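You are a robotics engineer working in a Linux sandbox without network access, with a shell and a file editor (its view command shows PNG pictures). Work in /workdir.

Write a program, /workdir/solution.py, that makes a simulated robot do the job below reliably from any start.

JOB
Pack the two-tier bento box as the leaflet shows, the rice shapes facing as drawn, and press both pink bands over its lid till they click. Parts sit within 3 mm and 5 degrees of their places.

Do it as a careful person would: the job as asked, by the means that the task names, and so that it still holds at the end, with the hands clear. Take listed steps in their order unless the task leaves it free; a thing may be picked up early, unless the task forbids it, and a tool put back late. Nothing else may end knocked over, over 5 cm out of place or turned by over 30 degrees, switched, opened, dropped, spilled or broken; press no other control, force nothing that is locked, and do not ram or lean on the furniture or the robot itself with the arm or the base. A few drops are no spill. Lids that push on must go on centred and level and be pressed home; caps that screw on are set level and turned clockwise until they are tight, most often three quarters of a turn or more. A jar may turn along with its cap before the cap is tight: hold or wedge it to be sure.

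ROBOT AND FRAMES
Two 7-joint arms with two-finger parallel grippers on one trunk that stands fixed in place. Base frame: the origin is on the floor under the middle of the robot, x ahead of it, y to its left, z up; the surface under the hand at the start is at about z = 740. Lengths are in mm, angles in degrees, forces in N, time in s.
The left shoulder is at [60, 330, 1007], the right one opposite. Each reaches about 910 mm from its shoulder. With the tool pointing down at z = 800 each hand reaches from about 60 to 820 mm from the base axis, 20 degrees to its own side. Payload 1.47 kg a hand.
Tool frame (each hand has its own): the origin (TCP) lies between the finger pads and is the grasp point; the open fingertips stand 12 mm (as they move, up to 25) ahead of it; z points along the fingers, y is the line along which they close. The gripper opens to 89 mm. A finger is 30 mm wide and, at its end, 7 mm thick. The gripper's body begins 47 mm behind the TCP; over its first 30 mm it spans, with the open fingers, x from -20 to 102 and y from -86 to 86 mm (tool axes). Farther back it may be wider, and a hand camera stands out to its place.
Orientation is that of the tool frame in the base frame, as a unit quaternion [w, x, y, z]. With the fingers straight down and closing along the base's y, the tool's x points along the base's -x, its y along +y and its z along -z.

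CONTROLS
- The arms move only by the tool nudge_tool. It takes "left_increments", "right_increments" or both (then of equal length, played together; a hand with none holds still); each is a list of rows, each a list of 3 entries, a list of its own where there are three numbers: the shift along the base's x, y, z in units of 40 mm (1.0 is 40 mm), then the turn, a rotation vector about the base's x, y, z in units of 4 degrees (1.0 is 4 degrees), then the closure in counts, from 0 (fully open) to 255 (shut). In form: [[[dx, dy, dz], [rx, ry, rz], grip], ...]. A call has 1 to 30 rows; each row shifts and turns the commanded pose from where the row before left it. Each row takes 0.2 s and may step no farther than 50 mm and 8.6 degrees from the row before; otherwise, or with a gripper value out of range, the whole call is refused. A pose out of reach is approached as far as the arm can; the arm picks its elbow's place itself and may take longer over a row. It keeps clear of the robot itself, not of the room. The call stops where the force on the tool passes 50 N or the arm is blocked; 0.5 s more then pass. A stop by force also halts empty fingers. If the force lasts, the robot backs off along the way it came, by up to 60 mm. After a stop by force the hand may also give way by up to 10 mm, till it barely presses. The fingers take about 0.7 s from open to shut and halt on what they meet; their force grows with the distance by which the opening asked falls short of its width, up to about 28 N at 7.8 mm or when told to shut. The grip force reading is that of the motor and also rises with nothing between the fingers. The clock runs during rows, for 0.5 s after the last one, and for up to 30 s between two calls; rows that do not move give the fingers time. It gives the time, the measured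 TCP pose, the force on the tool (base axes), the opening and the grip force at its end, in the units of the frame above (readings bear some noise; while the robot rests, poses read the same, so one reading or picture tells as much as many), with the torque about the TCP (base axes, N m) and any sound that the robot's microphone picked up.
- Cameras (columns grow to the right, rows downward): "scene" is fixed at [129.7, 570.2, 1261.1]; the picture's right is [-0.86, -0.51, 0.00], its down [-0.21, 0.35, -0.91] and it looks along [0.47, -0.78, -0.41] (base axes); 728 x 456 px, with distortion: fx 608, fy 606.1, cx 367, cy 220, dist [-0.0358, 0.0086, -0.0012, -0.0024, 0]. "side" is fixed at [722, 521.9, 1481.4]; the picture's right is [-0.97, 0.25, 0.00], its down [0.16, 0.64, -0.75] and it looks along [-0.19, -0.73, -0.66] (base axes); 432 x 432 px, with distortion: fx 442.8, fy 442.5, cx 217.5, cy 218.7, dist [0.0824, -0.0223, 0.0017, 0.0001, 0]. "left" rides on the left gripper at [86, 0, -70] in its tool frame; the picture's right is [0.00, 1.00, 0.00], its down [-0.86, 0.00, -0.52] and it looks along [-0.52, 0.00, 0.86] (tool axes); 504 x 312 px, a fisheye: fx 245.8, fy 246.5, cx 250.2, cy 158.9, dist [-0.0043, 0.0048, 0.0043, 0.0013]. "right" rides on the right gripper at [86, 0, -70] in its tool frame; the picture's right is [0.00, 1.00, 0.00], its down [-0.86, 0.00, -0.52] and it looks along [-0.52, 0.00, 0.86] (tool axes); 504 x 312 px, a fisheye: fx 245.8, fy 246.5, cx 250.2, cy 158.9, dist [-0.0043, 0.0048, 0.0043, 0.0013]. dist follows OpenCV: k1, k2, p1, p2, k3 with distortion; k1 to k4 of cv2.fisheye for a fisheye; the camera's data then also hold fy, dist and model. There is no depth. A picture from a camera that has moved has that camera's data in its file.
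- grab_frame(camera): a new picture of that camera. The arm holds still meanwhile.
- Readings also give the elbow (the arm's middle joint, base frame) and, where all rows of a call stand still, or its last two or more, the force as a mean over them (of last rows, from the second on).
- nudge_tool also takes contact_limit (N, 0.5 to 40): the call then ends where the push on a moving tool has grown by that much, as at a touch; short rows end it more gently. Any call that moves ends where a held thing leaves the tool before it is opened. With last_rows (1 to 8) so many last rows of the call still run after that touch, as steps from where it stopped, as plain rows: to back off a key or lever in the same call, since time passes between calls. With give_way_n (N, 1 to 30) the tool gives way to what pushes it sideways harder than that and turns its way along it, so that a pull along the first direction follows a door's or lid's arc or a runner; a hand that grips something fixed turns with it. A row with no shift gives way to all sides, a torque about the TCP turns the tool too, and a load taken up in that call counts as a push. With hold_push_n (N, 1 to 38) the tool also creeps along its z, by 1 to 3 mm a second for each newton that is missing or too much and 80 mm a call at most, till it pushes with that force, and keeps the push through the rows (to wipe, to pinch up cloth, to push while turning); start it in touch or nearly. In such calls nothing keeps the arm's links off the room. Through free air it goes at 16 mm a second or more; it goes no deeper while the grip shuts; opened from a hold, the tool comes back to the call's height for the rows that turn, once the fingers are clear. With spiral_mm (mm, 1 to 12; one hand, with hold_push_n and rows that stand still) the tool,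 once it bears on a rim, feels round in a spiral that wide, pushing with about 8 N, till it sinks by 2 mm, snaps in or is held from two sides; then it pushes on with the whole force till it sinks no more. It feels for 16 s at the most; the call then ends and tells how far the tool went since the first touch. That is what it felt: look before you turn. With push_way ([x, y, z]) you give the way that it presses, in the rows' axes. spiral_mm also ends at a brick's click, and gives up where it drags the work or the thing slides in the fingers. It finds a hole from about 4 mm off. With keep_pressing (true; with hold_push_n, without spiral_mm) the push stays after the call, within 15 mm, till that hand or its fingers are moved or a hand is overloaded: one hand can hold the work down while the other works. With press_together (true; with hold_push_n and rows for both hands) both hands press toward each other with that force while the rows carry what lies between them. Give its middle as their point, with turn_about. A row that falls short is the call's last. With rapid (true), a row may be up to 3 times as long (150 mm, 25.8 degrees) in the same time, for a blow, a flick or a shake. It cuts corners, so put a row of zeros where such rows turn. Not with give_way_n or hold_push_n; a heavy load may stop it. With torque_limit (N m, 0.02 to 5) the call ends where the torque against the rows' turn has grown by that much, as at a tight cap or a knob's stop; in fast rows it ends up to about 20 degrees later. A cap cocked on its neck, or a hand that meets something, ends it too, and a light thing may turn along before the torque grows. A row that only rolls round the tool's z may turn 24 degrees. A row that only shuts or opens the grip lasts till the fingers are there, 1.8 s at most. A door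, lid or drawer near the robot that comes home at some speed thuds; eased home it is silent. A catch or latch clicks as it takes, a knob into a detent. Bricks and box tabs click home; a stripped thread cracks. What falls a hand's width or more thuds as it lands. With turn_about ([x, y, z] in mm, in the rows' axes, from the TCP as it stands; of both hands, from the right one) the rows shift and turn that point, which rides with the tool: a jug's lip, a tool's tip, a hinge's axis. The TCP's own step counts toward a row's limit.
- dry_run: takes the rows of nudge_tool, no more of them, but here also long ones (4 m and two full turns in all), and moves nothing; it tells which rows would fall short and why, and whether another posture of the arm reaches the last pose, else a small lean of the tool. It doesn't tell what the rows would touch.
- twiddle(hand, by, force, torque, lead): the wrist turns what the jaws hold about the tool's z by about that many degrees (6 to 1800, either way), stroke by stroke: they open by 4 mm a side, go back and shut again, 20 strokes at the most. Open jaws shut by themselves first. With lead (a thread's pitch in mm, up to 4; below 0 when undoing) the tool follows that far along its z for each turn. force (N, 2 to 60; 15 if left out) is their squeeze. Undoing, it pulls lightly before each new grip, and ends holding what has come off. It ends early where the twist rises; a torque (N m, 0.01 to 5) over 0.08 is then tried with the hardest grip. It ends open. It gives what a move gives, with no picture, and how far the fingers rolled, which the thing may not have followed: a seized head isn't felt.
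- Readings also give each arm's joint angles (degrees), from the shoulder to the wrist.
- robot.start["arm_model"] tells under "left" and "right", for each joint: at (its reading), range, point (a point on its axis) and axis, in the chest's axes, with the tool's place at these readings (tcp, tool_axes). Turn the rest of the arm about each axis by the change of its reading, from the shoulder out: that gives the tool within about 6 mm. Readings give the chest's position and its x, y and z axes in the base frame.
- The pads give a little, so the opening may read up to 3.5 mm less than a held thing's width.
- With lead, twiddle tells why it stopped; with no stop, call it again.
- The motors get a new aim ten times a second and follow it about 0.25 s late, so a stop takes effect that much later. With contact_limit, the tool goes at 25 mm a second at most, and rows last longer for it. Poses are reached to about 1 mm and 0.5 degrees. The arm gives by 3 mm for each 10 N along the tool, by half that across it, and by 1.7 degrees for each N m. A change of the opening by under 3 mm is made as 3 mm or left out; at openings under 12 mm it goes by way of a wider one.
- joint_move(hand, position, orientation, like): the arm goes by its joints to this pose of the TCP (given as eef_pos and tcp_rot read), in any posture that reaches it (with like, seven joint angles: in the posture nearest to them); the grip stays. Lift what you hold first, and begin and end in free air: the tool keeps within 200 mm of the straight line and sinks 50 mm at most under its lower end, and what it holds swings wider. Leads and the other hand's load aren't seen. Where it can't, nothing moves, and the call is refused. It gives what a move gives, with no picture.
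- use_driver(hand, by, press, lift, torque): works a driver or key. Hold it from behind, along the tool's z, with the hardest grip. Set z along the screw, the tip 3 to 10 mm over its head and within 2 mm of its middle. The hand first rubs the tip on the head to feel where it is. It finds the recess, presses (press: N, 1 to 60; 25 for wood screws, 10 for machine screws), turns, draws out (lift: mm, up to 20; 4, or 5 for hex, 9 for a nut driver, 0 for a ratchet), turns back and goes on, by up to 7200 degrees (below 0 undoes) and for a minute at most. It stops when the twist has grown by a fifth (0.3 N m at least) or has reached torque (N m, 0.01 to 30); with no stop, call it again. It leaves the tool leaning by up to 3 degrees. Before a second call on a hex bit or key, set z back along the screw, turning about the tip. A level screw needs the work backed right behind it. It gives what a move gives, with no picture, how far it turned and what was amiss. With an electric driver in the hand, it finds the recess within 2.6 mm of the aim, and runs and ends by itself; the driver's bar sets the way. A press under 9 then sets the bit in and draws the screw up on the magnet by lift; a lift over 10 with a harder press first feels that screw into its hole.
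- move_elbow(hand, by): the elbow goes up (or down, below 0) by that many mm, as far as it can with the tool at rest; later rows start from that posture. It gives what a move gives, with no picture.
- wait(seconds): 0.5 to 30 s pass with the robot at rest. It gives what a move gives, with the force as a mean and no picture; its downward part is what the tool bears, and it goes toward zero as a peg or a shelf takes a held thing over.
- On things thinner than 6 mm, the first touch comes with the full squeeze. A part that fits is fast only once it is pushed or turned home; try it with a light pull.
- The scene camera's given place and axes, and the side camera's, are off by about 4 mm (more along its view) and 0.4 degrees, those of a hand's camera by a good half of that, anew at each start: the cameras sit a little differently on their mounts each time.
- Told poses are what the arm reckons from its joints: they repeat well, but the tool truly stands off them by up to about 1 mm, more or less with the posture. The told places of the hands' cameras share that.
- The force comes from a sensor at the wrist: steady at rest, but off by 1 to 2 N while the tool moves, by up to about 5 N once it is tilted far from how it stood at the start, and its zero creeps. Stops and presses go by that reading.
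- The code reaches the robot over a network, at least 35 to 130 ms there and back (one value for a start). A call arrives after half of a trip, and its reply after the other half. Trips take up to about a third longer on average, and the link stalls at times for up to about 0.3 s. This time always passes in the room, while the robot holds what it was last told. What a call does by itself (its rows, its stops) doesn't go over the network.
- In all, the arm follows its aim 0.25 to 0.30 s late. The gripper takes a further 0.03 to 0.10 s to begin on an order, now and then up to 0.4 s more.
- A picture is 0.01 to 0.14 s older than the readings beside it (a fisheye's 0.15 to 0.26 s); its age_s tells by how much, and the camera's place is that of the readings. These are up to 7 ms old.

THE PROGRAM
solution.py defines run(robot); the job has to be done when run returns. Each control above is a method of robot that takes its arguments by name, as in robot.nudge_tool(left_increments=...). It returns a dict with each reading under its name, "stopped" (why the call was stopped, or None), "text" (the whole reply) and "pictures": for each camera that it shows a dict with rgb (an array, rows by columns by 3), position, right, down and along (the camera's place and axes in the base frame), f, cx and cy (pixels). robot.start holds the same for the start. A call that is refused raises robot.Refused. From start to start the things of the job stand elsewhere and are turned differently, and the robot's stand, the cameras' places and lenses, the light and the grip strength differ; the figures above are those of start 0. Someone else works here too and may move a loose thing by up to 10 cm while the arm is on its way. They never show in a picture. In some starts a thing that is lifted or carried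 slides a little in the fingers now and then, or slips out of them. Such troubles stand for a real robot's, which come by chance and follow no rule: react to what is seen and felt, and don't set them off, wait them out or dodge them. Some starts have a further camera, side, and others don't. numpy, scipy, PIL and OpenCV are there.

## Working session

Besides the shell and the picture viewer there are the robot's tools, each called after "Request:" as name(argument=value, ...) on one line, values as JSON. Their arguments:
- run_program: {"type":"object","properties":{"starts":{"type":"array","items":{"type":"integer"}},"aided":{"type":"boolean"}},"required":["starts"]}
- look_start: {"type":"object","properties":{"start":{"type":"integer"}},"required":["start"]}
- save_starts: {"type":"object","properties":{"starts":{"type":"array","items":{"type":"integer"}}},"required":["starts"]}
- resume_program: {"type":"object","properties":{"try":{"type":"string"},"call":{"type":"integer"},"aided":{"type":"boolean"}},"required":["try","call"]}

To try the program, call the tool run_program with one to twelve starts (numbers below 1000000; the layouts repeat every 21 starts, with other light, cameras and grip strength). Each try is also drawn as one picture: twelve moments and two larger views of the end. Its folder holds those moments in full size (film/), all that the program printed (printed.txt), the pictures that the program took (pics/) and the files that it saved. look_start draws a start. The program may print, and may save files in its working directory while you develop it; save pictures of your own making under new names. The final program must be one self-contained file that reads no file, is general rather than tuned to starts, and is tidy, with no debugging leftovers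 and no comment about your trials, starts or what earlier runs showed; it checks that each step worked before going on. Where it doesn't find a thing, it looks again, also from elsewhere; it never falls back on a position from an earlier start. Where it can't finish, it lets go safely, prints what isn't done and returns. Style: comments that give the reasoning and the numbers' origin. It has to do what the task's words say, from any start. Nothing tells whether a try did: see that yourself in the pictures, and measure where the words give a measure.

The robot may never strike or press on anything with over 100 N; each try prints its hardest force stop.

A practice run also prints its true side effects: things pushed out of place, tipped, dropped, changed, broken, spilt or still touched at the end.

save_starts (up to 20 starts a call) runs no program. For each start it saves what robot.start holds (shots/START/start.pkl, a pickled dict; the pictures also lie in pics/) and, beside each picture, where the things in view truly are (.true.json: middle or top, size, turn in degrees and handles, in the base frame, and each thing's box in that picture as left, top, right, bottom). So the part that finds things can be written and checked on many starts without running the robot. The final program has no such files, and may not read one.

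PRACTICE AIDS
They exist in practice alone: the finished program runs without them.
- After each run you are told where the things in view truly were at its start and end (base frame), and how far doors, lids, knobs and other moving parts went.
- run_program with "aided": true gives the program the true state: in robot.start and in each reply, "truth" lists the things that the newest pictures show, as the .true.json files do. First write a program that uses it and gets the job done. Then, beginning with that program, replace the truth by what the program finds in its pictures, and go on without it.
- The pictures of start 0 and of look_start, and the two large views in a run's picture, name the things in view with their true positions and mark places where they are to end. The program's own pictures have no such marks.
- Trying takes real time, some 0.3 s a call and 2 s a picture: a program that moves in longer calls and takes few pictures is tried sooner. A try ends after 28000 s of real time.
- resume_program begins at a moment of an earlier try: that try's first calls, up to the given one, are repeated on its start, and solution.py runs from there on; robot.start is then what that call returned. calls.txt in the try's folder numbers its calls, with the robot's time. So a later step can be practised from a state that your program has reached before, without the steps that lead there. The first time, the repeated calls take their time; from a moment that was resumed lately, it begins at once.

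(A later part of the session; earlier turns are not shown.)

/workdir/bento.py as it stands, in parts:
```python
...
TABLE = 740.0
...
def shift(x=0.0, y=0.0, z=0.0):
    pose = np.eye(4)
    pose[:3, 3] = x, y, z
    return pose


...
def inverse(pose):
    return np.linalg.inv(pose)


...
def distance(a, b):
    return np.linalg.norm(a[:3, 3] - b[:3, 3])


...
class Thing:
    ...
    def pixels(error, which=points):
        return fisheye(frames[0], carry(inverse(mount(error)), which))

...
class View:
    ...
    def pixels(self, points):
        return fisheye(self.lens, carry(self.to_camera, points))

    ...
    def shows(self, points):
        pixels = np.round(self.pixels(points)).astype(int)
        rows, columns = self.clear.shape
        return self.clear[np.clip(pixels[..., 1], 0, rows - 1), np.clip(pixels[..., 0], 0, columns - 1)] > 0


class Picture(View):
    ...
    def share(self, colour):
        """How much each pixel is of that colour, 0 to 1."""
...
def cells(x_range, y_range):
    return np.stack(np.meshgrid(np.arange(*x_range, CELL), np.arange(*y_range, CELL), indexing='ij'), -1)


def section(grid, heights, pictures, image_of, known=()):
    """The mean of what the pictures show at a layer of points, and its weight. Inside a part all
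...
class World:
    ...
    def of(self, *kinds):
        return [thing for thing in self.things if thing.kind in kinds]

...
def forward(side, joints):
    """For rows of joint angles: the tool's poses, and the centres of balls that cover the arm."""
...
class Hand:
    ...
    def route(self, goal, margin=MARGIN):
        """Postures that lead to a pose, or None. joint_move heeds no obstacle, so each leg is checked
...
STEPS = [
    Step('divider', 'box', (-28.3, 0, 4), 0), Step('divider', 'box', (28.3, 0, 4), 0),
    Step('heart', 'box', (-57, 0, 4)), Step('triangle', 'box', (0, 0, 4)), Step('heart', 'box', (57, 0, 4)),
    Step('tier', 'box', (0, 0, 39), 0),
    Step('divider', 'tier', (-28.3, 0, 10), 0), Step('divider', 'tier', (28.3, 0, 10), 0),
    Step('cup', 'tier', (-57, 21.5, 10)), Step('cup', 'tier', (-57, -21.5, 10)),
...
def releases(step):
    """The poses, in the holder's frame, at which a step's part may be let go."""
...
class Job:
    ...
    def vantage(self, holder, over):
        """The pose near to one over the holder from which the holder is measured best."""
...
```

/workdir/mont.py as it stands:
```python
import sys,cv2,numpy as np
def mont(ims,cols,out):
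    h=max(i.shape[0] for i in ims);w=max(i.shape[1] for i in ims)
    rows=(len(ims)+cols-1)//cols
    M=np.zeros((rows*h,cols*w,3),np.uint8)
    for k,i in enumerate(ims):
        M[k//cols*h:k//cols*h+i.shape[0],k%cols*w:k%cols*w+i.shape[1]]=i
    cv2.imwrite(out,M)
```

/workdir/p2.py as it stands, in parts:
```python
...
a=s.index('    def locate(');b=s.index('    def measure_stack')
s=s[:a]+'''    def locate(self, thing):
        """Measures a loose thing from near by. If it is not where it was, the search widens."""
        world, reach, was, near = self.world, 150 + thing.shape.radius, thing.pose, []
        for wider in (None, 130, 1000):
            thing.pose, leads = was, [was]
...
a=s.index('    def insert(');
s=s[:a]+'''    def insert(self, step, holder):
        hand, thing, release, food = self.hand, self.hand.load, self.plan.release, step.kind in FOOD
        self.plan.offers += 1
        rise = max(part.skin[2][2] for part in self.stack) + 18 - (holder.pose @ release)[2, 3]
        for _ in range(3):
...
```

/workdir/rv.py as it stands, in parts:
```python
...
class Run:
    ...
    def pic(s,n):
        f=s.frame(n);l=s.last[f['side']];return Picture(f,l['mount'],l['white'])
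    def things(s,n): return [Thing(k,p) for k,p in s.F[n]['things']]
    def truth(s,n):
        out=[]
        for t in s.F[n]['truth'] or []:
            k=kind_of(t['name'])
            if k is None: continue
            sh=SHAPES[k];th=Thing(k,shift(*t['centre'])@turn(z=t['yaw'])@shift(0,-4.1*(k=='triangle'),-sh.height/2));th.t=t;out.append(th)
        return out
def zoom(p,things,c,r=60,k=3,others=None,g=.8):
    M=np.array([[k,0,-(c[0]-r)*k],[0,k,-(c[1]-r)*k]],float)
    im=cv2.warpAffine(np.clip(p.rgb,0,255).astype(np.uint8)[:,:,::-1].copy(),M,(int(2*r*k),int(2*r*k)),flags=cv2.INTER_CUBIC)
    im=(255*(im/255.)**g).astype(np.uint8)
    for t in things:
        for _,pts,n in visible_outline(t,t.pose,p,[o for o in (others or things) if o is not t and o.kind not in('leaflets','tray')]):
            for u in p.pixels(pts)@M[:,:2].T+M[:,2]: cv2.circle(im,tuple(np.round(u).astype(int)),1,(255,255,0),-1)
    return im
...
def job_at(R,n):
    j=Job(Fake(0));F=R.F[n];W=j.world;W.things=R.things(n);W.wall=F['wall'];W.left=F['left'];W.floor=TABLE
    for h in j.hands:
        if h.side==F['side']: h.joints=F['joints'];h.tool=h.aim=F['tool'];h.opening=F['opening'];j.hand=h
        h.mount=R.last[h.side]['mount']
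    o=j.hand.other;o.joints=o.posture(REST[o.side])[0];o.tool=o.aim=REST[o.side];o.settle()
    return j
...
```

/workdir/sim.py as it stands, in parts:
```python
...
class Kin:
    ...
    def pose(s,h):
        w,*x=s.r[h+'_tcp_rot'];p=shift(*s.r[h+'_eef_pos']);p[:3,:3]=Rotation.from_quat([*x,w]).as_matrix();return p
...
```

```bash
cd /workdir && for s in 0 16 19; do echo "#### $s"; awk '/== /{n++} {a[NR]=$0} /SETBACK/&&!f{f=NR} END{for(i=(f>6?f-6:1);i<=NR&&i<f+22;i++)print a[i]}' runs/030_start$s/log.txt | cut -c1-190; done
```

```text
#### 0
192s c134 p27   RESULT divider [1. 0.] 0.1,1.0,0.0 y0.0 t0.0 m0.76 e0.93 n47 true [-0.3  0.2] y0.0 t0 z744.0
192s c134 p27 == heart (-57, 0, 4)
202s c141 p29  locate heart 379.3,-506.1,740.0 y-74.9 t0.0 m0.55 | true [379.0, -505.0, 753.0] y-75.0 t0 err [ 0.3 -1.1  0.1] dy0.1
202s c141 p29  take right 377.7,-500.2,773.0 y-74.9 t15.0 [53.7 40.7 38.5 47.1]
216s c150 p30   hover 379.7,-506.2,740.0 y-75.0 t0.0 m0.72 e0.78 n83 | true [379.0, -505.0, 753.0] y-75.0 t0 err [ 0.7 -1.2  0.1] dy-0.0
218s c152 p30   grip 39.6 3.2 [ 0.2 -0.8 -1. ]
221s c154 p30  SETBACK joint_move was refused: it found no way there; nothing moved m0.72 e0.78 n83
224s c157 p31   load  m0.55 e0.68 n43 d [-0.  -0.   0.2] 0.0 39.6 3.4 | true [378.0, -505.0, 808.0] y-76.0 t0 err [ 1.5 -1.2 -0. ] dy1.2
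224s c157 p31 == heart (-57, 0, 4)
224s c157 p31  SETBACK joint_move was refused: it found no way there; nothing moved m0.55 e0.68 n43
226s c160 p32   load  m0.54 e0.68 n43 d [-0.  -0.   0.2] 0.0 39.6 3.3 | true [378.0, -505.0, 808.0] y-76.0 t0 err [ 1.5 -1.2 -0. ] dy1.2
226s c160 p32 == heart (-57, 0, 4)
229s c163 p33   load  m0.54 e0.66 n43 d [-0.  -0.   0.2] 0.0 39.6 3.3 | true [378.0, -505.0, 783.0] y-76.0 t0 err [ 1.4 -1.1  0.2] dy1.2
231s c164 p33   release 379.3,-505.7,740.1 y-74.8 t0.1 [-0.3 -0.1 -1.5]
250s c178 p35  locate heart 379.1,-505.2,740.0 y-75.2 t0.0 m0.60 | true [378.0, -505.0, 753.0] y-76.0 t0 err [ 1.1 -0.2  0.1] dy0.8
250s c178 p35  take right 377.5,-499.3,773.0 y-75.2 t15.0 [53.7 40.7 38.5 47.1]
264s c187 p36   hover 379.2,-505.8,740.0 y-75.3 t0.0 m0.72 e0.78 n83 | true [378.0, -505.0, 753.0] y-76.0 t0 err [ 1.2 -0.8  0.1] dy0.7
266s c189 p36   grip 40.1 3.6 [ 0.1 -0.1 -1.2]
269s c191 p36  SETBACK joint_move was refused: it found no way there; nothing moved m0.72 e0.78 n83
271s c194 p37   load  m0.56 e0.70 n42 d [-0.  -0.   0.2] 0.0 39.6 3.0 | true [378.0, -505.0, 808.0] y-76.0 t0 err [ 1. -1.  0.] dy0.7
271s c194 p37 == heart (-57, 0, 4)
271s c194 p37  SETBACK joint_move was refused: it found no way there; nothing moved m0.56 e0.70 n42
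274s c197 p38   load  m0.57 e0.71 n42 d [-0.  -0.   0.2] 0.0 39.6 3.2 | true [378.0, -505.0, 808.0] y-76.0 t0 err [ 1.  -1.  -0.1] dy0.7
274s c197 p38 == heart (-57, 0, 4)
276s c200 p39   load  m0.54 e0.68 n42 d [-0.  -0.   0.1] 0.0 39.6 2.9 | true [378.0, -505.0, 783.0] y-76.0 t0 err [ 1.2 -0.4  0. ] dy0.9
279s c201 p39   release 378.5,-505.0,740.0 y-75.1 t0.1 [-0.3 -0.2 -1.7]
295s c214 p41  locate heart 378.4,-504.7,740.0 y-75.1 t0.0 m0.63 | true [377.0, -505.0, 753.0] y-76.0 t0 err [1.4 0.3 0.1] dy0.9
295s c214 p41  take right 376.8,-498.8,773.0 y-75.1 t15.0 [53.7 40.7 38.5 47.1]
#### 16
151s c108 p22 == divider (28.3, 0, 4)
162s c116 p24  locate divider 597.5,68.4,748.0 y61.2 t0.0 m0.42 | true [600.0, 70.0, 764.0] y-119.0 t0 err [-2.5 -1.6  0.5] dy0.2
162s c116 p24  take right 597.5,68.4,794.6 y151.2 t0.0 [17  4  0 12]
168s c122 p25   hover 598.7,69.6,747.8 y61.3 t0.0 m0.19 e0.37 n47 | true [600.0, 70.0, 764.0] y-119.0 t0 err [-1.3 -0.4  0.3] dy0.3
171s c124 p25   grip 4.0 25.5 [-0.1 -0.1  0.3]
175s c127 p25    .. joint_move stopped (right hand): the held thing left the tool; the commanded pose is now the measured one  [([479.2, 36.6, 869.6], [0.0, 0.1, 0.1])]
175s c127 p25  SETBACK the right arm stopped on its way (stopped (right hand): the  m0.19 e0.37 n47
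177s c130 p26   load  m0.00 e0.01 n16 d [ 0.  -0.   0.1] -0.0 0.0 22.8 | true [478.0, 20.0, 742.0] y-108.0 t90 err [ 0.7 17.5 97.7] dy3.6
177s c130 p26 == divider (28.3, 0, 4)
180s c133 p27   load  m0.00 e0.00 n16 d [-0. -0. -0.] -0.0 0.0 23.0 | true [342.0, 12.0, 761.0] y-90.0 t0 err [ -1.  -56.3  58.4] dy0.2
180s c133 p27   stack  342.1,-16.6,740.0 y-90.1 t0.0 m0.47 e0.61 n94 | true [342.0, -17.0, 763.0] y-90.0 t0 err [ 0.1  0.4 -0.5] dy-0.1
185s c136 p27   release 342.2,-45.2,741.6 y89.7 t0.0 [-0.1 -0.1  0.1]
193s c143 p28   stack  342.4,-16.6,740.0 y-90.1 t0.0 m0.23 e0.36 n150 | true [342.0, -17.0, 763.0] y-90.0 t0 err [ 0.4  0.4 -0.5] dy-0.1
198s c147 p29   stack  342.4,-16.6,740.0 y-90.7 t0.0 m0.17 e0.29 n137 | true [342.0, -17.0, 763.0] y-90.0 t0 err [ 0.4  0.4 -0.5] dy-0.7
200s c150 p30   stack  341.0,-16.3,740.0 y-89.9 t0.0 m0.33 e0.43 n125 | true [342.0, -17.0, 763.0] y-90.0 t0 err [-1.   0.7 -0.5] dy0.1
200s c150 p30   RESULT divider None 0.0,-0.0,-0.0 y-0.0 t0.0 m0.00 e0.03 n36 true [-57.3   0. ] y0.0 t0 z744.0
200s c150 p30  SETBACK the divider is not in its place m0.00 e0.03 n36
202s c151 p30 == divider (28.3, 0, 4)
305s c235 p53  SETBACK the divider is not to be seen m0.00 e0.03 n106
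306s c236 p53 == divider (28.3, 0, 4)
426s c333 p80  locate divider 473.6,28.5,740.0 y71.8 t0.0 m0.16 | true [478.0, 20.0, 742.0] y-108.0 t90 err [-4.4  8.5 14.5] dy-0.2
426s c333 p80  take right 473.6,28.5,786.6 y-18.2 t0.0 [17  4  0 12]
430s c337 p81  SETBACK the divider has moved m0.00 e0.00 n47
431s c338 p81 == divider (28.3, 0, 4)
438s c344 p83  locate divider 477.9,26.9,740.0 y71.8 t0.0 m0.17 | true [478.0, 20.0, 742.0] y-108.0 t90 err [-0.1  6.9 14.5] dy-0.2
438s c344 p83  take right 477.9,26.9,786.6 y161.8 t0.0 [17  4  0 12]
441s c347 p84  SETBACK the divider has moved m0.00 e0.02 n47
#### 19
233s c169 p32   stack  301.0,101.7,740.0 y-89.9 t0.0 m0.34 e0.54 n86 | true [301.0, 102.0, 762.0] y-90.0 t0 err [-0.  -0.3  0.5] dy0.1
233s c169 p32   RESULT heart [0.6 0.2] 0.3,-0.5,0.0 y-0.2 t0.0 m0.23 e0.54 n72 true [1.  0.1] y0.0 t0 z744.0
233s c169 p32 == triangle (0, 0, 4)
259s c189 p37  locate triangle 897.8,-306.2,756.7 y0.1 t90.0 m0.23 | true [563.0, -21.0, 753.0] y-92.0 t0 err [ 334.8 -298.4    3.7] dy-27.9
259s c189 p37  ASIDE triangle
259s c189 p37  ROOM triangle
259s c189 p37  SETBACK no hand can take the triangle m0.23 e0.40 n130
263s c191 p37 == triangle (0, 0, 4)
271s c199 p39  locate triangle 897.7,-306.2,756.7 y0.1 t90.0 m0.25 | true [563.0, -21.0, 753.0] y-92.0 t0 err [ 334.7 -298.4    3.7] dy-27.9
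271s c199 p39  ASIDE triangle
271s c199 p39  ROOM triangle
271s c199 p39  SETBACK no hand can take the triangle m0.25 e0.41 n130
273s c200 p39 == triangle (0, 0, 4)
280s c208 p41  locate triangle 897.7,-306.3,756.7 y0.2 t90.0 m0.25 | true [563.0, -21.0, 753.0] y-92.0 t0 err [ 334.7 -298.5    3.7] dy-27.8
280s c208 p41  ASIDE triangle
280s c208 p41  ROOM triangle
280s c208 p41  SETBACK no hand can take the triangle m0.25 e0.41 n130
282s c209 p41 == triangle (0, 0, 4)
290s c217 p43  locate triangle 897.7,-306.2,756.7 y0.1 t90.0 m0.24 | true [563.0, -21.0, 753.0] y-92.0 t0 err [ 334.7 -298.4    3.7] dy-27.9
290s c217 p43  ASIDE triangle
290s c217 p43  ROOM triangle
290s c217 p43  SETBACK no hand can take the triangle m0.24 e0.40 n130
292s c218 p43 == triangle (0, 0, 4)
300s c226 p45  locate triangle 897.7,-306.2,756.7 y0.0 t90.0 m0.25 | true [563.0, -21.0, 753.0] y-92.0 t0 err [ 334.7 -298.4    3.7] dy-28.0
300s c226 p45  ASIDE triangle
300s c226 p45  ROOM triangle
300s c226 p45  SETBACK no hand can take the triangle m0.25 e0.41 n130
```

```bash
cd /workdir && head -1 runs/030_start12/log.txt | cut -c1-400; sed -n '/== cup/,$p' runs/030_start12/log.txt | cut -c1-190 | head -40
```

```text
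54s c46 p12 survey wall -498.0 leaf [ 866. -335.] tray:0.41 box:0.55 tier:0.73 lid:0.42 band:0.69 band:0.61 divider:0.66 divider:0.50 divider:0.51 divider:0.48 roll:0.66 roll:0.63 pot:0.68 heart:0.66 heart:0.63 triangle:0.63 fish cake:0.66 cup:0.77 cup:0.67 tomato:0.87 meatball:0.07 rack:0.00
477s c359 p60 == cup (-57, 21.5, 10)
488s c367 p62  locate cup 641.4,-74.6,740.0 y0.0 t0.0 m0.55 | true [641.0, -74.0, 750.0] y65.0 t0 err [ 0.4 -0.6 -0. ]
488s c367 p62  take left 641.4,-72.0,783.1 y90.0 t36.0 [14.  21.5 24.  14. ]
495s c373 p63   hover 641.5,-75.0,739.6 y0.0 t0.0 m0.44 e0.76 n15 | true [641.0, -74.0, 750.0] y65.0 t0 err [ 0.5 -1.  -0.4]
497s c375 p63   grip 23.6 0.1 [-1.  -0.2  0.9]
505s c381 p64   load  m0.14 e0.55 n23 d [-1.3 -0.   1.9] -0.0 23.6 0.0 | true [365.0, 15.0, 858.0] y-27.0 t1 err [ 0.3 -0.1 -0.5]
505s c381 p64   stack  341.6,-40.9,779.0 y-89.7 t0.0 m0.44 e0.62 n115 | true [342.0, -40.0, 805.0] y90.0 t0 err [-0.4 -0.9 -0.5] dy0.3
510s c384 p64   release 362.6,15.8,790.2 y-89.5 t0.1 [-0.7 -0.4  0.1]
522s c392 p65   stack  343.0,-40.8,779.0 y-90.1 t0.0 m0.31 e0.48 n135 | true [342.0, -40.0, 804.0] y90.0 t0 err [ 1.  -0.8  0.5] dy-0.1
529s c397 p66   stack  342.4,-40.8,779.0 y-90.0 t0.0 m0.35 e0.55 n143 | true [342.0, -40.0, 804.0] y90.0 t0 err [ 0.4 -0.8  0.5] dy0.0
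529s c397 p66   RESULT cup [2.1 0. ] 0.1,-2.1,-0.0 y0.0 t0.0 m0.41 e0.47 n62 true [ 1.  -1.5] y-117.0 t0 z789.0
529s c397 p66 == cup (-57, -21.5, 10)
548s c409 p68  locate cup 652.4,-449.9,745.4 y0.0 t20.7 m0.68 | true [652.0, -454.0, 755.0] y-92.0 t20 err [ 0.3  0.6 -0.3]
548s c409 p68  ASIDE cup
548s c409 p68  take right 652.0,-449.7,782.0 y-90.1 t12.3 [52.  39.  37.5 47. ]
559s c415 p69   hover 651.7,-449.8,745.3 y0.0 t20.9 m0.66 e0.78 n61 | true [652.0, -454.0, 755.0] y-92.0 t20 err [-0.4  0.6 -0.4]
562s c417 p69   grip 38.8 27.6 [ 1.1 -0.7  0.2]
570s c424 p70   load  m0.45 e0.56 n42 d [ 0.1 -0.1  0.1] 0.0 38.8 26.7 | true [380.0, -237.0, 781.0] y133.0 t1 err [ 0.4 -1.1  0.2]
572s c425 p70   release 380.4,-237.9,740.4 y-134.9 t0.1 [ 1.  -1.2  0.3]
582s c434 p72  locate cup 380.1,-237.7,740.0 y-134.9 t0.0 m0.40 | true [380.0, -237.0, 750.0] y133.0 t0 err [ 0.1 -0.7 -0. ]
582s c434 p72  take right 372.3,-242.2,781.7 y-149.9 t49.0 [14.  21.5 24.  14. ]
593s c442 p73   hover 380.6,-237.3,739.7 y-134.9 t0.0 m0.39 e0.65 n14 | true [380.0, -237.0, 750.0] y133.0 t0 err [ 0.6 -0.3 -0.3]
595s c444 p73   grip 24.0 0.0 [ 0.7 -0.4  1. ]
603s c450 p74   load  m0.22 e0.52 n23 d [-1.2 -0.   1.1] -0.0 24.0 0.0 | true [357.0, 17.0, 859.0] y-77.0 t0 err [-0.9 -0.4 -0.8]
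603s c450 p74   stack  341.7,-41.5,779.0 y-89.7 t0.0 m0.34 e0.49 n116 | true [342.0, -40.0, 804.0] y90.0 t0 err [-0.3 -1.5  0.5] dy0.3
608s c453 p74   release 320.1,15.3,790.4 y15.4 t0.1 [ 1.1 -1.2  0.2]
615s c460 p75   stack  341.9,-40.6,779.0 y-90.2 t0.0 m0.32 e0.53 n90 | true [342.0, -40.0, 804.0] y90.0 t0 err [-0.1 -0.6  0.5] dy-0.2
615s c460 p75   RESULT cup [0.1 0. ] 0.1,0.1,0.0 y-0.0 t0.0 m0.20 e0.37 n57 true [1.1 0.3] y-167.0 t0 z789.0
615s c460 p75 == meatball (-57, 21.5, 11.5)
714s c539 p96  SETBACK the meatball is not to be seen m0.01 e0.04 n82
716s c540 p96 == meatball (-57, 21.5, 11.5)
811s c620 p117  SETBACK the meatball is not to be seen m0.01 e0.04 n82
812s c621 p117 == meatball (-57, 21.5, 11.5)
919s c708 p140  SETBACK the meatball is not to be seen m0.00 e0.03 n82
920s c709 p140 == meatball (-57, 21.5, 11.5)
1015s c788 p161  SETBACK the meatball is not to be seen m0.01 e0.04 n82
1016s c789 p161 == meatball (-57, 21.5, 11.5)
1098s c856 p180  SETBACK the meatball is not to be seen m0.10 e0.29 n82
```

```bash
cd /workdir && head -1 runs/030_start19/log.txt | cut -c1-400; grep -l "left the tool" runs/*/log.txt; grep -h "left the tool" runs/*/log.txt | grep -v SETB | sed -E 's/stopped.*one//' ; cat > t1.py <<'E'
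from rv import *
R=Run('030_12');ims=[]
for n in (76,77,78,79,80,97):
    p=R.pic(n);T=[t for t in R.truth(n) if t.kind=='meatball'];M=[t for t in R.things(n) if t.kind=='meatball']
    print(n,M[0].pose[:3,3],T and T[0].pose[:3,3])
c=np.array([460,-312,752.])
good=[n for n in R.F if R.pic(n).shows(c)]
good=sorted(good,key=lambda n:np.linalg.norm(R.pic(n).eye-c))[:4];print(good)
for n in good:
    p=R.pic(n);u=p.pixels(c);ims.append(zoom(p,[],u,40,3))
    M=np.array([[3,0,-(u[0]-40)*3],[0,3,-(u[1]-40)*3]],float)
    ims.append(cv2.cvtColor(cv2.warpAffine((p.share('brown')*255).astype(np.uint8),M,(240,240)),cv2.COLOR_GRAY2BGR))
R=Run('030_16')
for n in (80,83):
    p=R.pic(n);ims.append(zoom(p,[],p.pixels(np.array([478,20,742.])),80,1.5))
p=R.pic(24);ims.append(zoom(p,[],p.pixels(np.array([600,70,760.])),80,1.5))
p=R.pic(23);ims.append(zoom(p,[],p.pixels(np.array([600,70,760.])),80,1.5))
mont(ims,4,'v/a.png')
E
OMP_NUM_THREADS=1 python t1.py
```

```text
53s c45 p12 survey wall -498.0 leaf [872.  57.] tray:0.59 box:0.69 tier:0.68 lid:0.35 band:0.59 band:0.58 divider:0.69 divider:0.51 divider:0.47 divider:0.46 roll:0.75 roll:0.65 pot:0.47 heart:0.59 heart:0.54 triangle:0.26 fish cake:0.50 cup:0.58 cup:0.36 tomato:0.62 meatball:0.20 rack:0.00
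runs/027_start0/log.txt
runs/027_start12/log.txt
runs/029_start0/log.txt
runs/030_start12/log.txt
runs/030_start16/log.txt
262s c186 p36    .. nudge_tool   [([358.9, -233.6, 783.1], [-0.4, 0.2, -1.3])]
201s c146 p30    .. nudge_tool   [([560.6, -265.3, 792.6], [0.1, 0.0, 0.3])]
254s c174 p35    .. nudge_tool   [([526.4, -315.6, 776.2], [-0.6, 0.4, -1.1])]
262s c190 p35    .. nudge_tool   [([616.3, -372.5, 784.1], [0.0, -0.2, -0.3])]
175s c127 p25    .. joint_move   [([479.2, 36.6, 869.6], [0.0, 0.1, 0.1])]
76 [ 458.9 -311.4  740. ] [ 460.  -312.   739.2]
77 [ 458.9 -311.4  740. ] [ 460.  -312.   739.2]
78 [ 458.9 -311.4  740. ] [ 460.  -312.   739.2]
79 [ 460.3 -311.6  740. ] [ 460.  -312.   739.2]
80 [ 460.3 -311.6  740. ] [ 460.  -312.   739.2]
97 [ 458.9 -311.4  740. ] [ 460.  -312.   739.2]
[119, 142, 98, 145]
```

View /workdir/v/a.png

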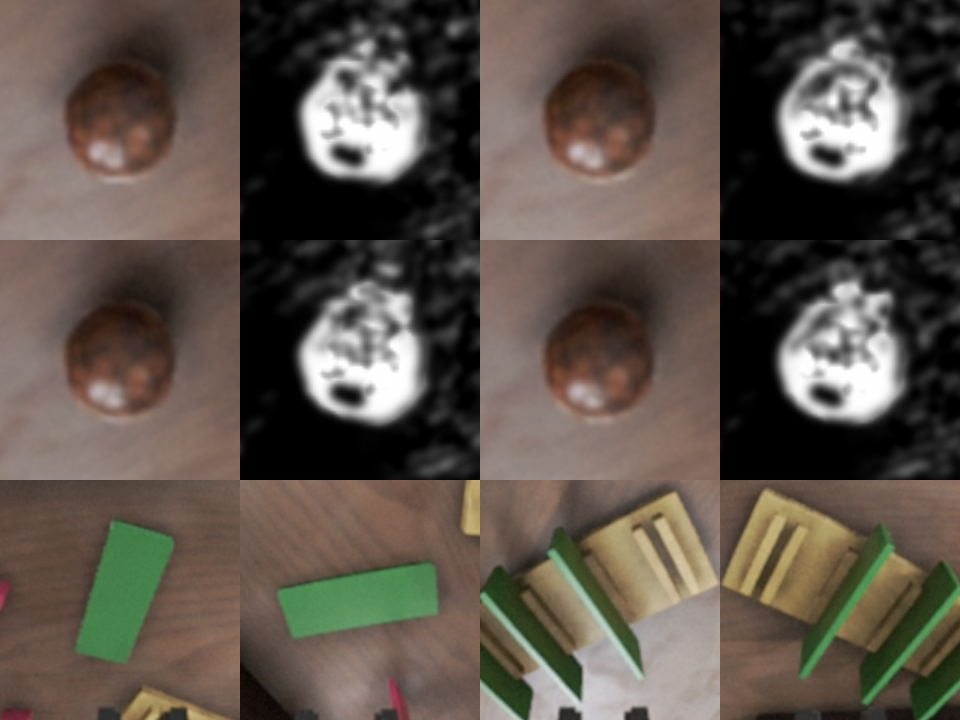

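```bash
cd /workdir && cat off.py | head -40; cat det.py; cat > t1.py <<'E'
from rv import *
ims=[]
for name in('030_19','029_19','030_16','030_0','030_12'):
    R=Run(name);P=[R.pic(n) for n in range(1,13)];wall=R.F[13]['wall']
    grid=cells((800,1000),(wall+10,wall+677))
    rgb=np.dstack([section(grid,TABLE+3,P,lambda p:p.rgb[...,c].copy())[0] for c in(2,1,0)])
    w=section(grid,TABLE+3,P,warmth)[0]
    ims+=[cv2.resize(np.clip(rgb,0,255).astype(np.uint8)[::-1,::-1],None,fx=1.4,fy=1.4),cv2.resize(cv2.cvtColor((w*255).astype(np.uint8),8)[::-1,::-1],None,fx=1.4,fy=1.4)]
mont(ims,2,'v/a.png')
E
OMP_NUM_THREADS=1 python t1.py
```

```text
import glob,json,time,sys,pickle
import numpy as np,cv2
from cam import loadpic
from tr import truth
from mont import mont
from bento import *
KIND={'bento box':'box','bento lid':'lid','cherry tomato':'tomato','green divider':'divider','heart onigiri':'heart','meatball':'meatball','omelette roll':'roll','orange food cup':'cup','triangle onigiri':'triangle','upper bento tier':'tier','fish cake':'fish cake'}
def kind_of(n):
    if n in KIND: return KIND[n]
    if 'band' in n: return 'band'
    if 'pot' in n or 'sauce' in n: return 'pot'
    if 'fish' in n: return 'fish cake'
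def rawdir(s): return [p for p in glob.glob(f'runs/0[01][019]_start{s}') if p[5:8] in('009','010','011')][-1]
def addtool(f,h,w=88.8):
    told=shift(*f['position']);told[:3,:3]=Rotation.from_matrix(np.array([f[k] for k in('right','down','along')]).T).as_matrix()
    M=MOUNT.copy();M[:3,3]=(85.3,.7,-69.3) if h=='left' else (86,-.3,-70)
    f['tool']=told@inverse(M);f['opening']=w;return f
def frames(d,h): return [addtool(loadpic(f),h) for f in sorted(glob.glob(d+f'/pics/*{h}.png'))]
def survey(s,skip0=False):
    d=rawdir(s);P=[]
    for h in('left','right'):
        F=frames(d,h);m=find_mount(F);w=find_white(F)
        for f in F[skip0:]:
            p=Picture(f,m,w);p.hand=h;P.append(p)
    return P
def tthings(s):
    out=[]
    for t in truth(s):
        k=kind_of(t['name'])
        if k is None: continue
        sh=SHAPES[k];th=Thing(k,shift(*t['centre'])@turn(z=t['yaw'])@shift(0,0,-sh.height/2));th.t=t
        if t['tilt']==0: th.pose[2,3]=t['foot_top_z'][0]
        out.append(th)
    return out
def draw(p,things,k=1,others=None,all_=False):
    im=cv2.resize(np.clip(p.rgb,0,255).astype(np.uint8)[:,:,::-1].copy(),None,fx=k,fy=k,interpolation=cv2.INTER_CUBIC)
    for t in things:
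        for c,pts,n in visible_outline(t,t.pose,p,[o for o in (others if others is not None else things) if o is not t]):
            for u in (p.pixels(pts)+.5)*k-.5: cv2.circle(im,tuple(np.round(u).astype(int)),0 if k<3 else 1,(255,255,0),-1)
    return im
from off import *
def detect(s,verbose=True):
    P=survey(s);T=tthings(s);W=World();t0=time.time()
    W.find_wall(P);W.find_leaflets(P);out=[f'== {s} wall {W.wall} leaf {W.things[0].pose[:2,3]}']
    for kinds in KIT:
        F=W.search(kinds,P,((240,990),(W.wall,330)));W.things+=F;W.mark_left();o=''
        for f in F:
            kind=f.kind;tt=[t for t in T if t.kind==kind]
            d=min(tt,key=lambda t:np.linalg.norm(t.middle-f.middle)) if tt else None
            e=np.linalg.norm((d.middle-f.middle)[:2]) if d else -1
            bad=d and (e>7.5 or (kind not in BALLS and abs(d.t['tilt']-tilt_of(f.pose))>15) or (f.shape.repeat and abs(wrap(yaw_of(f.pose)-d.t['yaw'],f.shape.repeat))>8))
            if bad or tilt_of(f.pose)>40: o+=f"{'!!' if bad else ''}{kind}[{f.score:.2f} t{tilt_of(f.pose):.0f}"+(f"/{d.t['tilt']} e{e:.0f} @{f.middle[:2].round()} y{yaw_of(f.pose):.0f}/{d.t['yaw']}" if bad else '')+']'
        rest=[t for v in W.debug.values() for t in v if t and all(np.linalg.norm(t.middle-f.middle)>22 for f in F)]
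        if rest and F:
            t=max(rest,key=lambda t:t.score);m=min(f.score for f in F)
            if t.score>.6*m: o+=f'{t.kind}({t.score:.2f}/{m:.2f} @{t.middle[:2].round()})'
        if F and min(f.score for f in F)<.1: o+=f'{kinds[0]} low {min(f.score for f in F):.2f}'
        if o or len(F)<len(kinds): out.append(o+('MISSING '+kinds[0] if len(F)<len(kinds) else ''))
    W.add_rack(P);k=W.left;W.find_left(P);out.append(f'left {k:.0f}->{W.left:.0f} ({W.left-W.wall:.0f})')
    print(' '.join(out),f'{time.time()-t0:.0f}s',flush=True)
    return P,W
if __name__=='__main__':
    from multiprocessing import Pool
    def f(s):
        P,W=detect(s);return [(t.kind,t.pose) for t in W.things],W.wall,W.left
    S=[int(a) for a in sys.argv[1:]] or range(21)
    with Pool(2) as p: R=p.map(f,S,1)
    if len(S)==21: pickle.dump(R,open('worlds.pkl','wb'))
```

View /workdir/v/a.png

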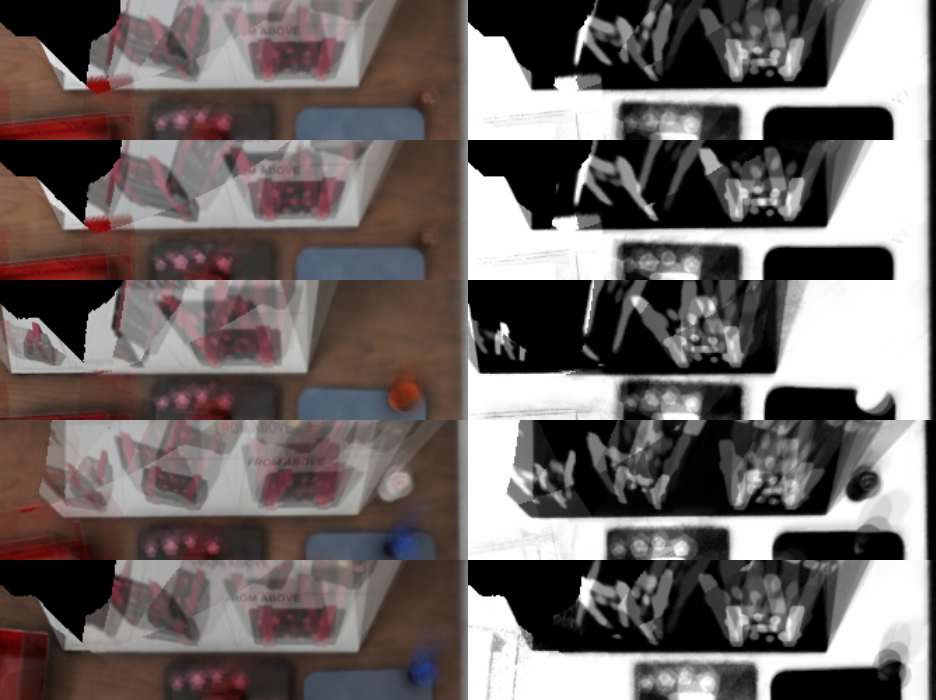

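```bash
cd /workdir && for r in 027_start0 027_start12 029_start0 030_start12; do echo "## $r"; grep -B3 -A6 "\.\. .*left the tool" runs/$r/log.txt | cut -c1-170 | grep -E "grip|take|left the|locate|hover|load"; done; grep -c . runs/030_start0/calls.txt; python - <<'E'
from rv import *
R=Run('030_0');j=job_at(R,31);h=j.hand;W=j.world
load=min(W.of('heart'),key=lambda t:distance(t.pose,h.tool));h.load=load;h.held=inverse(h.tool)@load.pose
box,=W.of('box');j.stack=[box]+[d for d in W.of('divider') if distance(d.pose,box.pose)<60]
rel=releases(STEPS[2])[0]
goal=j.vantage(box,shift(z=58)@box.pose@rel@inverse(h.held))
p=h.route(goal)
for q in p: print(q,forward('right',q)[0][0][:3,3])
print(R.F[30]['joints'])
E
```

```text
## 027_start0
248s c177 p35  take right 359.4,-233.4,773.9 y89.8 t0.0 (54, 40.7, 38.5, 47)
260s c184 p36   hover 359.5,-233.5,739.7 y-90.0 t0.0 m0.36 e0.51 n81 | true [359.0, -233.0, 753.0] y-91.0 t0 err [ 0.5 -0.5 -0.2] dy1.0
261s c185 p36   grip 38.9 9.4 [-0.5 -0.1 -0.4]
262s c186 p36    .. nudge_tool stopped in row 3 (right hand): the held thing left the tool; the commanded pose is now the measured one  [([358.9, -233.6, 783.1], [-0.4, 0
266s c190 p37   load SLID m0.18 e0.30 n48 d [-2.   0.   8.5] 2.0 39.1 2.8 | true [360.0, -231.0, 773.0] y-91.0 t0 err [-0.6 -0.7  0.7] dy0.9
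270s c194 p38   load SLID m0.44 e0.59 n49 d [-1.4  0.   2.4] -4.4 39.1 2.6 | true [394.0, 25.0, 846.0] y-92.0 t2 err [-0.2  0.4 -2.2] dy1.2
## 027_start12
186s c138 p29  take right 560.7,-264.9,782.9 y66.5 t0.0 (54, 40.7, 38.5, 47)
198s c144 p30   hover 560.7,-265.6,748.3 y-113.3 t0.0 m0.52 e0.68 n82 | true [561.0, -265.0, 762.0] y-113.0 t0 err [-0.3 -0.6 -0.6] dy-0.3
199s c145 p30   grip 39.3 5.0 [0.  0.2 0.6]
201s c146 p30    .. nudge_tool stopped in row 3 (right hand): the held thing left the tool; the commanded pose is now the measured one  [([560.6, -265.3, 792.6], [0.1, 0.
215s c160 p33  locate heart 567.2,-258.0,745.2 y-117.3 t26.4 m0.65 | true [567.0, -252.0, 758.0] y-120.0 t26 err [-0.3 -0.2 -1.1] dy2.7
215s c160 p33  take right 573.0,-246.4,776.7 y112.2 t12.9 (54, 39.9, 37.7, 47)
## 029_start0
243s c166 p34  take right 527.0,-314.9,773.8 y110.4 t0.0 (np.float64(54.599999999999994), np.float64(41.599999999999994), np.float64(39.39999999999999), np.float64(47.999
251s c172 p35   hover 523.0,-316.6,739.7 y-69.7 t0.0 m0.09 e0.36 n72 | true [527.0, -314.0, 753.0] y-70.0 t0 err [-4.  -2.6 -0.1] dy0.3
253s c173 p35   grip 42.7 0.1 [-0.1  0.1 -1. ]
254s c174 p35    .. nudge_tool stopped in row 1 (right hand): the held thing left the tool; the commanded pose is now the measured one  [([526.4, -315.6, 776.2], [-0.6, 0
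259s c179 p36   load  m0.00 e0.20 n40 d [-0.   0.   0.1] 0.0 40.1 2.7 | true [526.0, -314.0, 796.0] y-70.0 t0 err [-4.3 -2.4  0.5] dy0.5
264s c184 p37   load  m0.27 e0.45 n40 d [-0.1  0.   0.2] 0.0 40.1 2.9 | true [347.0, -41.0, 816.0] y-92.0 t0 err [-4.4 -0.4  0.4] dy1.0
## 030_start12
251s c181 p34  take right 617.0,-373.7,782.0 y-130.3 t15.0 [54.6 41.6 39.4 48. ]
259s c187 p35   hover 609.1,-375.0,748.8 y-130.7 t0.0 m0.34 e0.50 n72 | true [605.0, -377.0, 762.0] y109.0 t0 err [4.1 2.  0. ] dy0.3
261s c189 p35   grip 40.5 2.5 [0.1 0.  0.5]
262s c190 p35    .. nudge_tool stopped in row 1 (right hand): the held thing left the tool; the commanded pose is now the measured one  [([616.3, -372.5, 784.1], [0.0, -0
265s c194 p36   load  m0.09 e0.23 n41 d [-0.1  0.  -0.2] 0.0 40.0 1.9 | true [605.0, -377.0, 784.0] y109.0 t0 err [4.  2.3 0. ] dy0.2
269s c198 p37   load  m0.29 e0.51 n41 d [-0.2  0.  -0.5] 0.0 40.0 1.5 | true [339.0, -43.0, 817.0] y150.0 t0 err [ 2.2  4.7 -0.6] dy0.1
238
[-40.5  13.   28.8 129.6 146.  -36.7  89.2] [ 377.9 -499.4  827.3]
[ 56.7   7.9  -4.2 123.6  -9.6  60.9 -31.5] [341.9 -13.  865.9]
[-40.9  12.9  29.3 129.7 145.8 -36.7  89.5]
```

```bash
cd /workdir && sed -n 157,162p runs/030_start0/calls.txt; python - <<'E'
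from rv import *
a=np.array([-40.5,13.,28.8,129.6,146.,-36.7,89.2]);b=np.array([56.7,7.9,-4.2,123.6,-9.6,60.9,-31.5])
for q in np.linspace(a,b,7):
    T,B=forward('right',q);print(q,T[0][:3,3],T[0][:3,2]*10,B[0][5])
R=Run('030_0')
for n in(31,37): print(R.F[n]['joints'],R.F[n]['tool'][:3,3])
E
```

```text
157 223.7 s grab_frame
158 225.1 s wait
159 226.2 s wait
160 226.4 s grab_frame
161 227.6 s joint_move
162 228.7 s wait
[-40.5  13.   28.8 129.6 146.  -36.7  89.2] [ 377.9 -499.4  827.3] [ 0.7 -2.5 -9.7] [ 429.2 -396.  1059.6]
[-24.3  12.2  23.3 128.6 120.1 -20.4  69.1] [ 517.3 -465.7  854.6] [ 4.7 -2.4 -8.5] [ 432.9 -331.9 1060.2]
[ -8.1  11.3  17.8 127.6  94.1  -4.2  49. ] [ 613.4 -326.5  890.7] [ 6.5  0.8 -7.5] [ 429.2 -270.8 1064.6]
[  8.1  10.4  12.3 126.6  68.2  12.1  28.9] [ 607.1 -146.9  906.8] [ 5.   4.2 -7.6] [ 419.  -210.2 1073.7]
[ 24.3   9.6   6.8 125.6  42.3  28.4   8.7] [512.  -16.2 894.1] [ 1.5  4.8 -8.7] [ 400.3 -148.1 1087.4]
[ 40.5   8.8   1.3 124.6  16.3  44.6 -11.4] [400.2  19.7 869.5] [-0.9  1.9 -9.8] [ 369.4  -84.8 1104.9]
[ 56.7   7.9  -4.2 123.6  -9.6  60.9 -31.5] [342.1 -13.2 866.1] [-0.  -2.6 -9.7] [ 322.8  -24.  1124.5]
[-40.5  13.   28.8 129.6 146.  -36.7  89.2] [ 377.8 -500.   827.7]
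[-40.1  12.8  28.2 129.7 146.4 -36.6  89.1] [ 377.3 -499.7  827.6]
```

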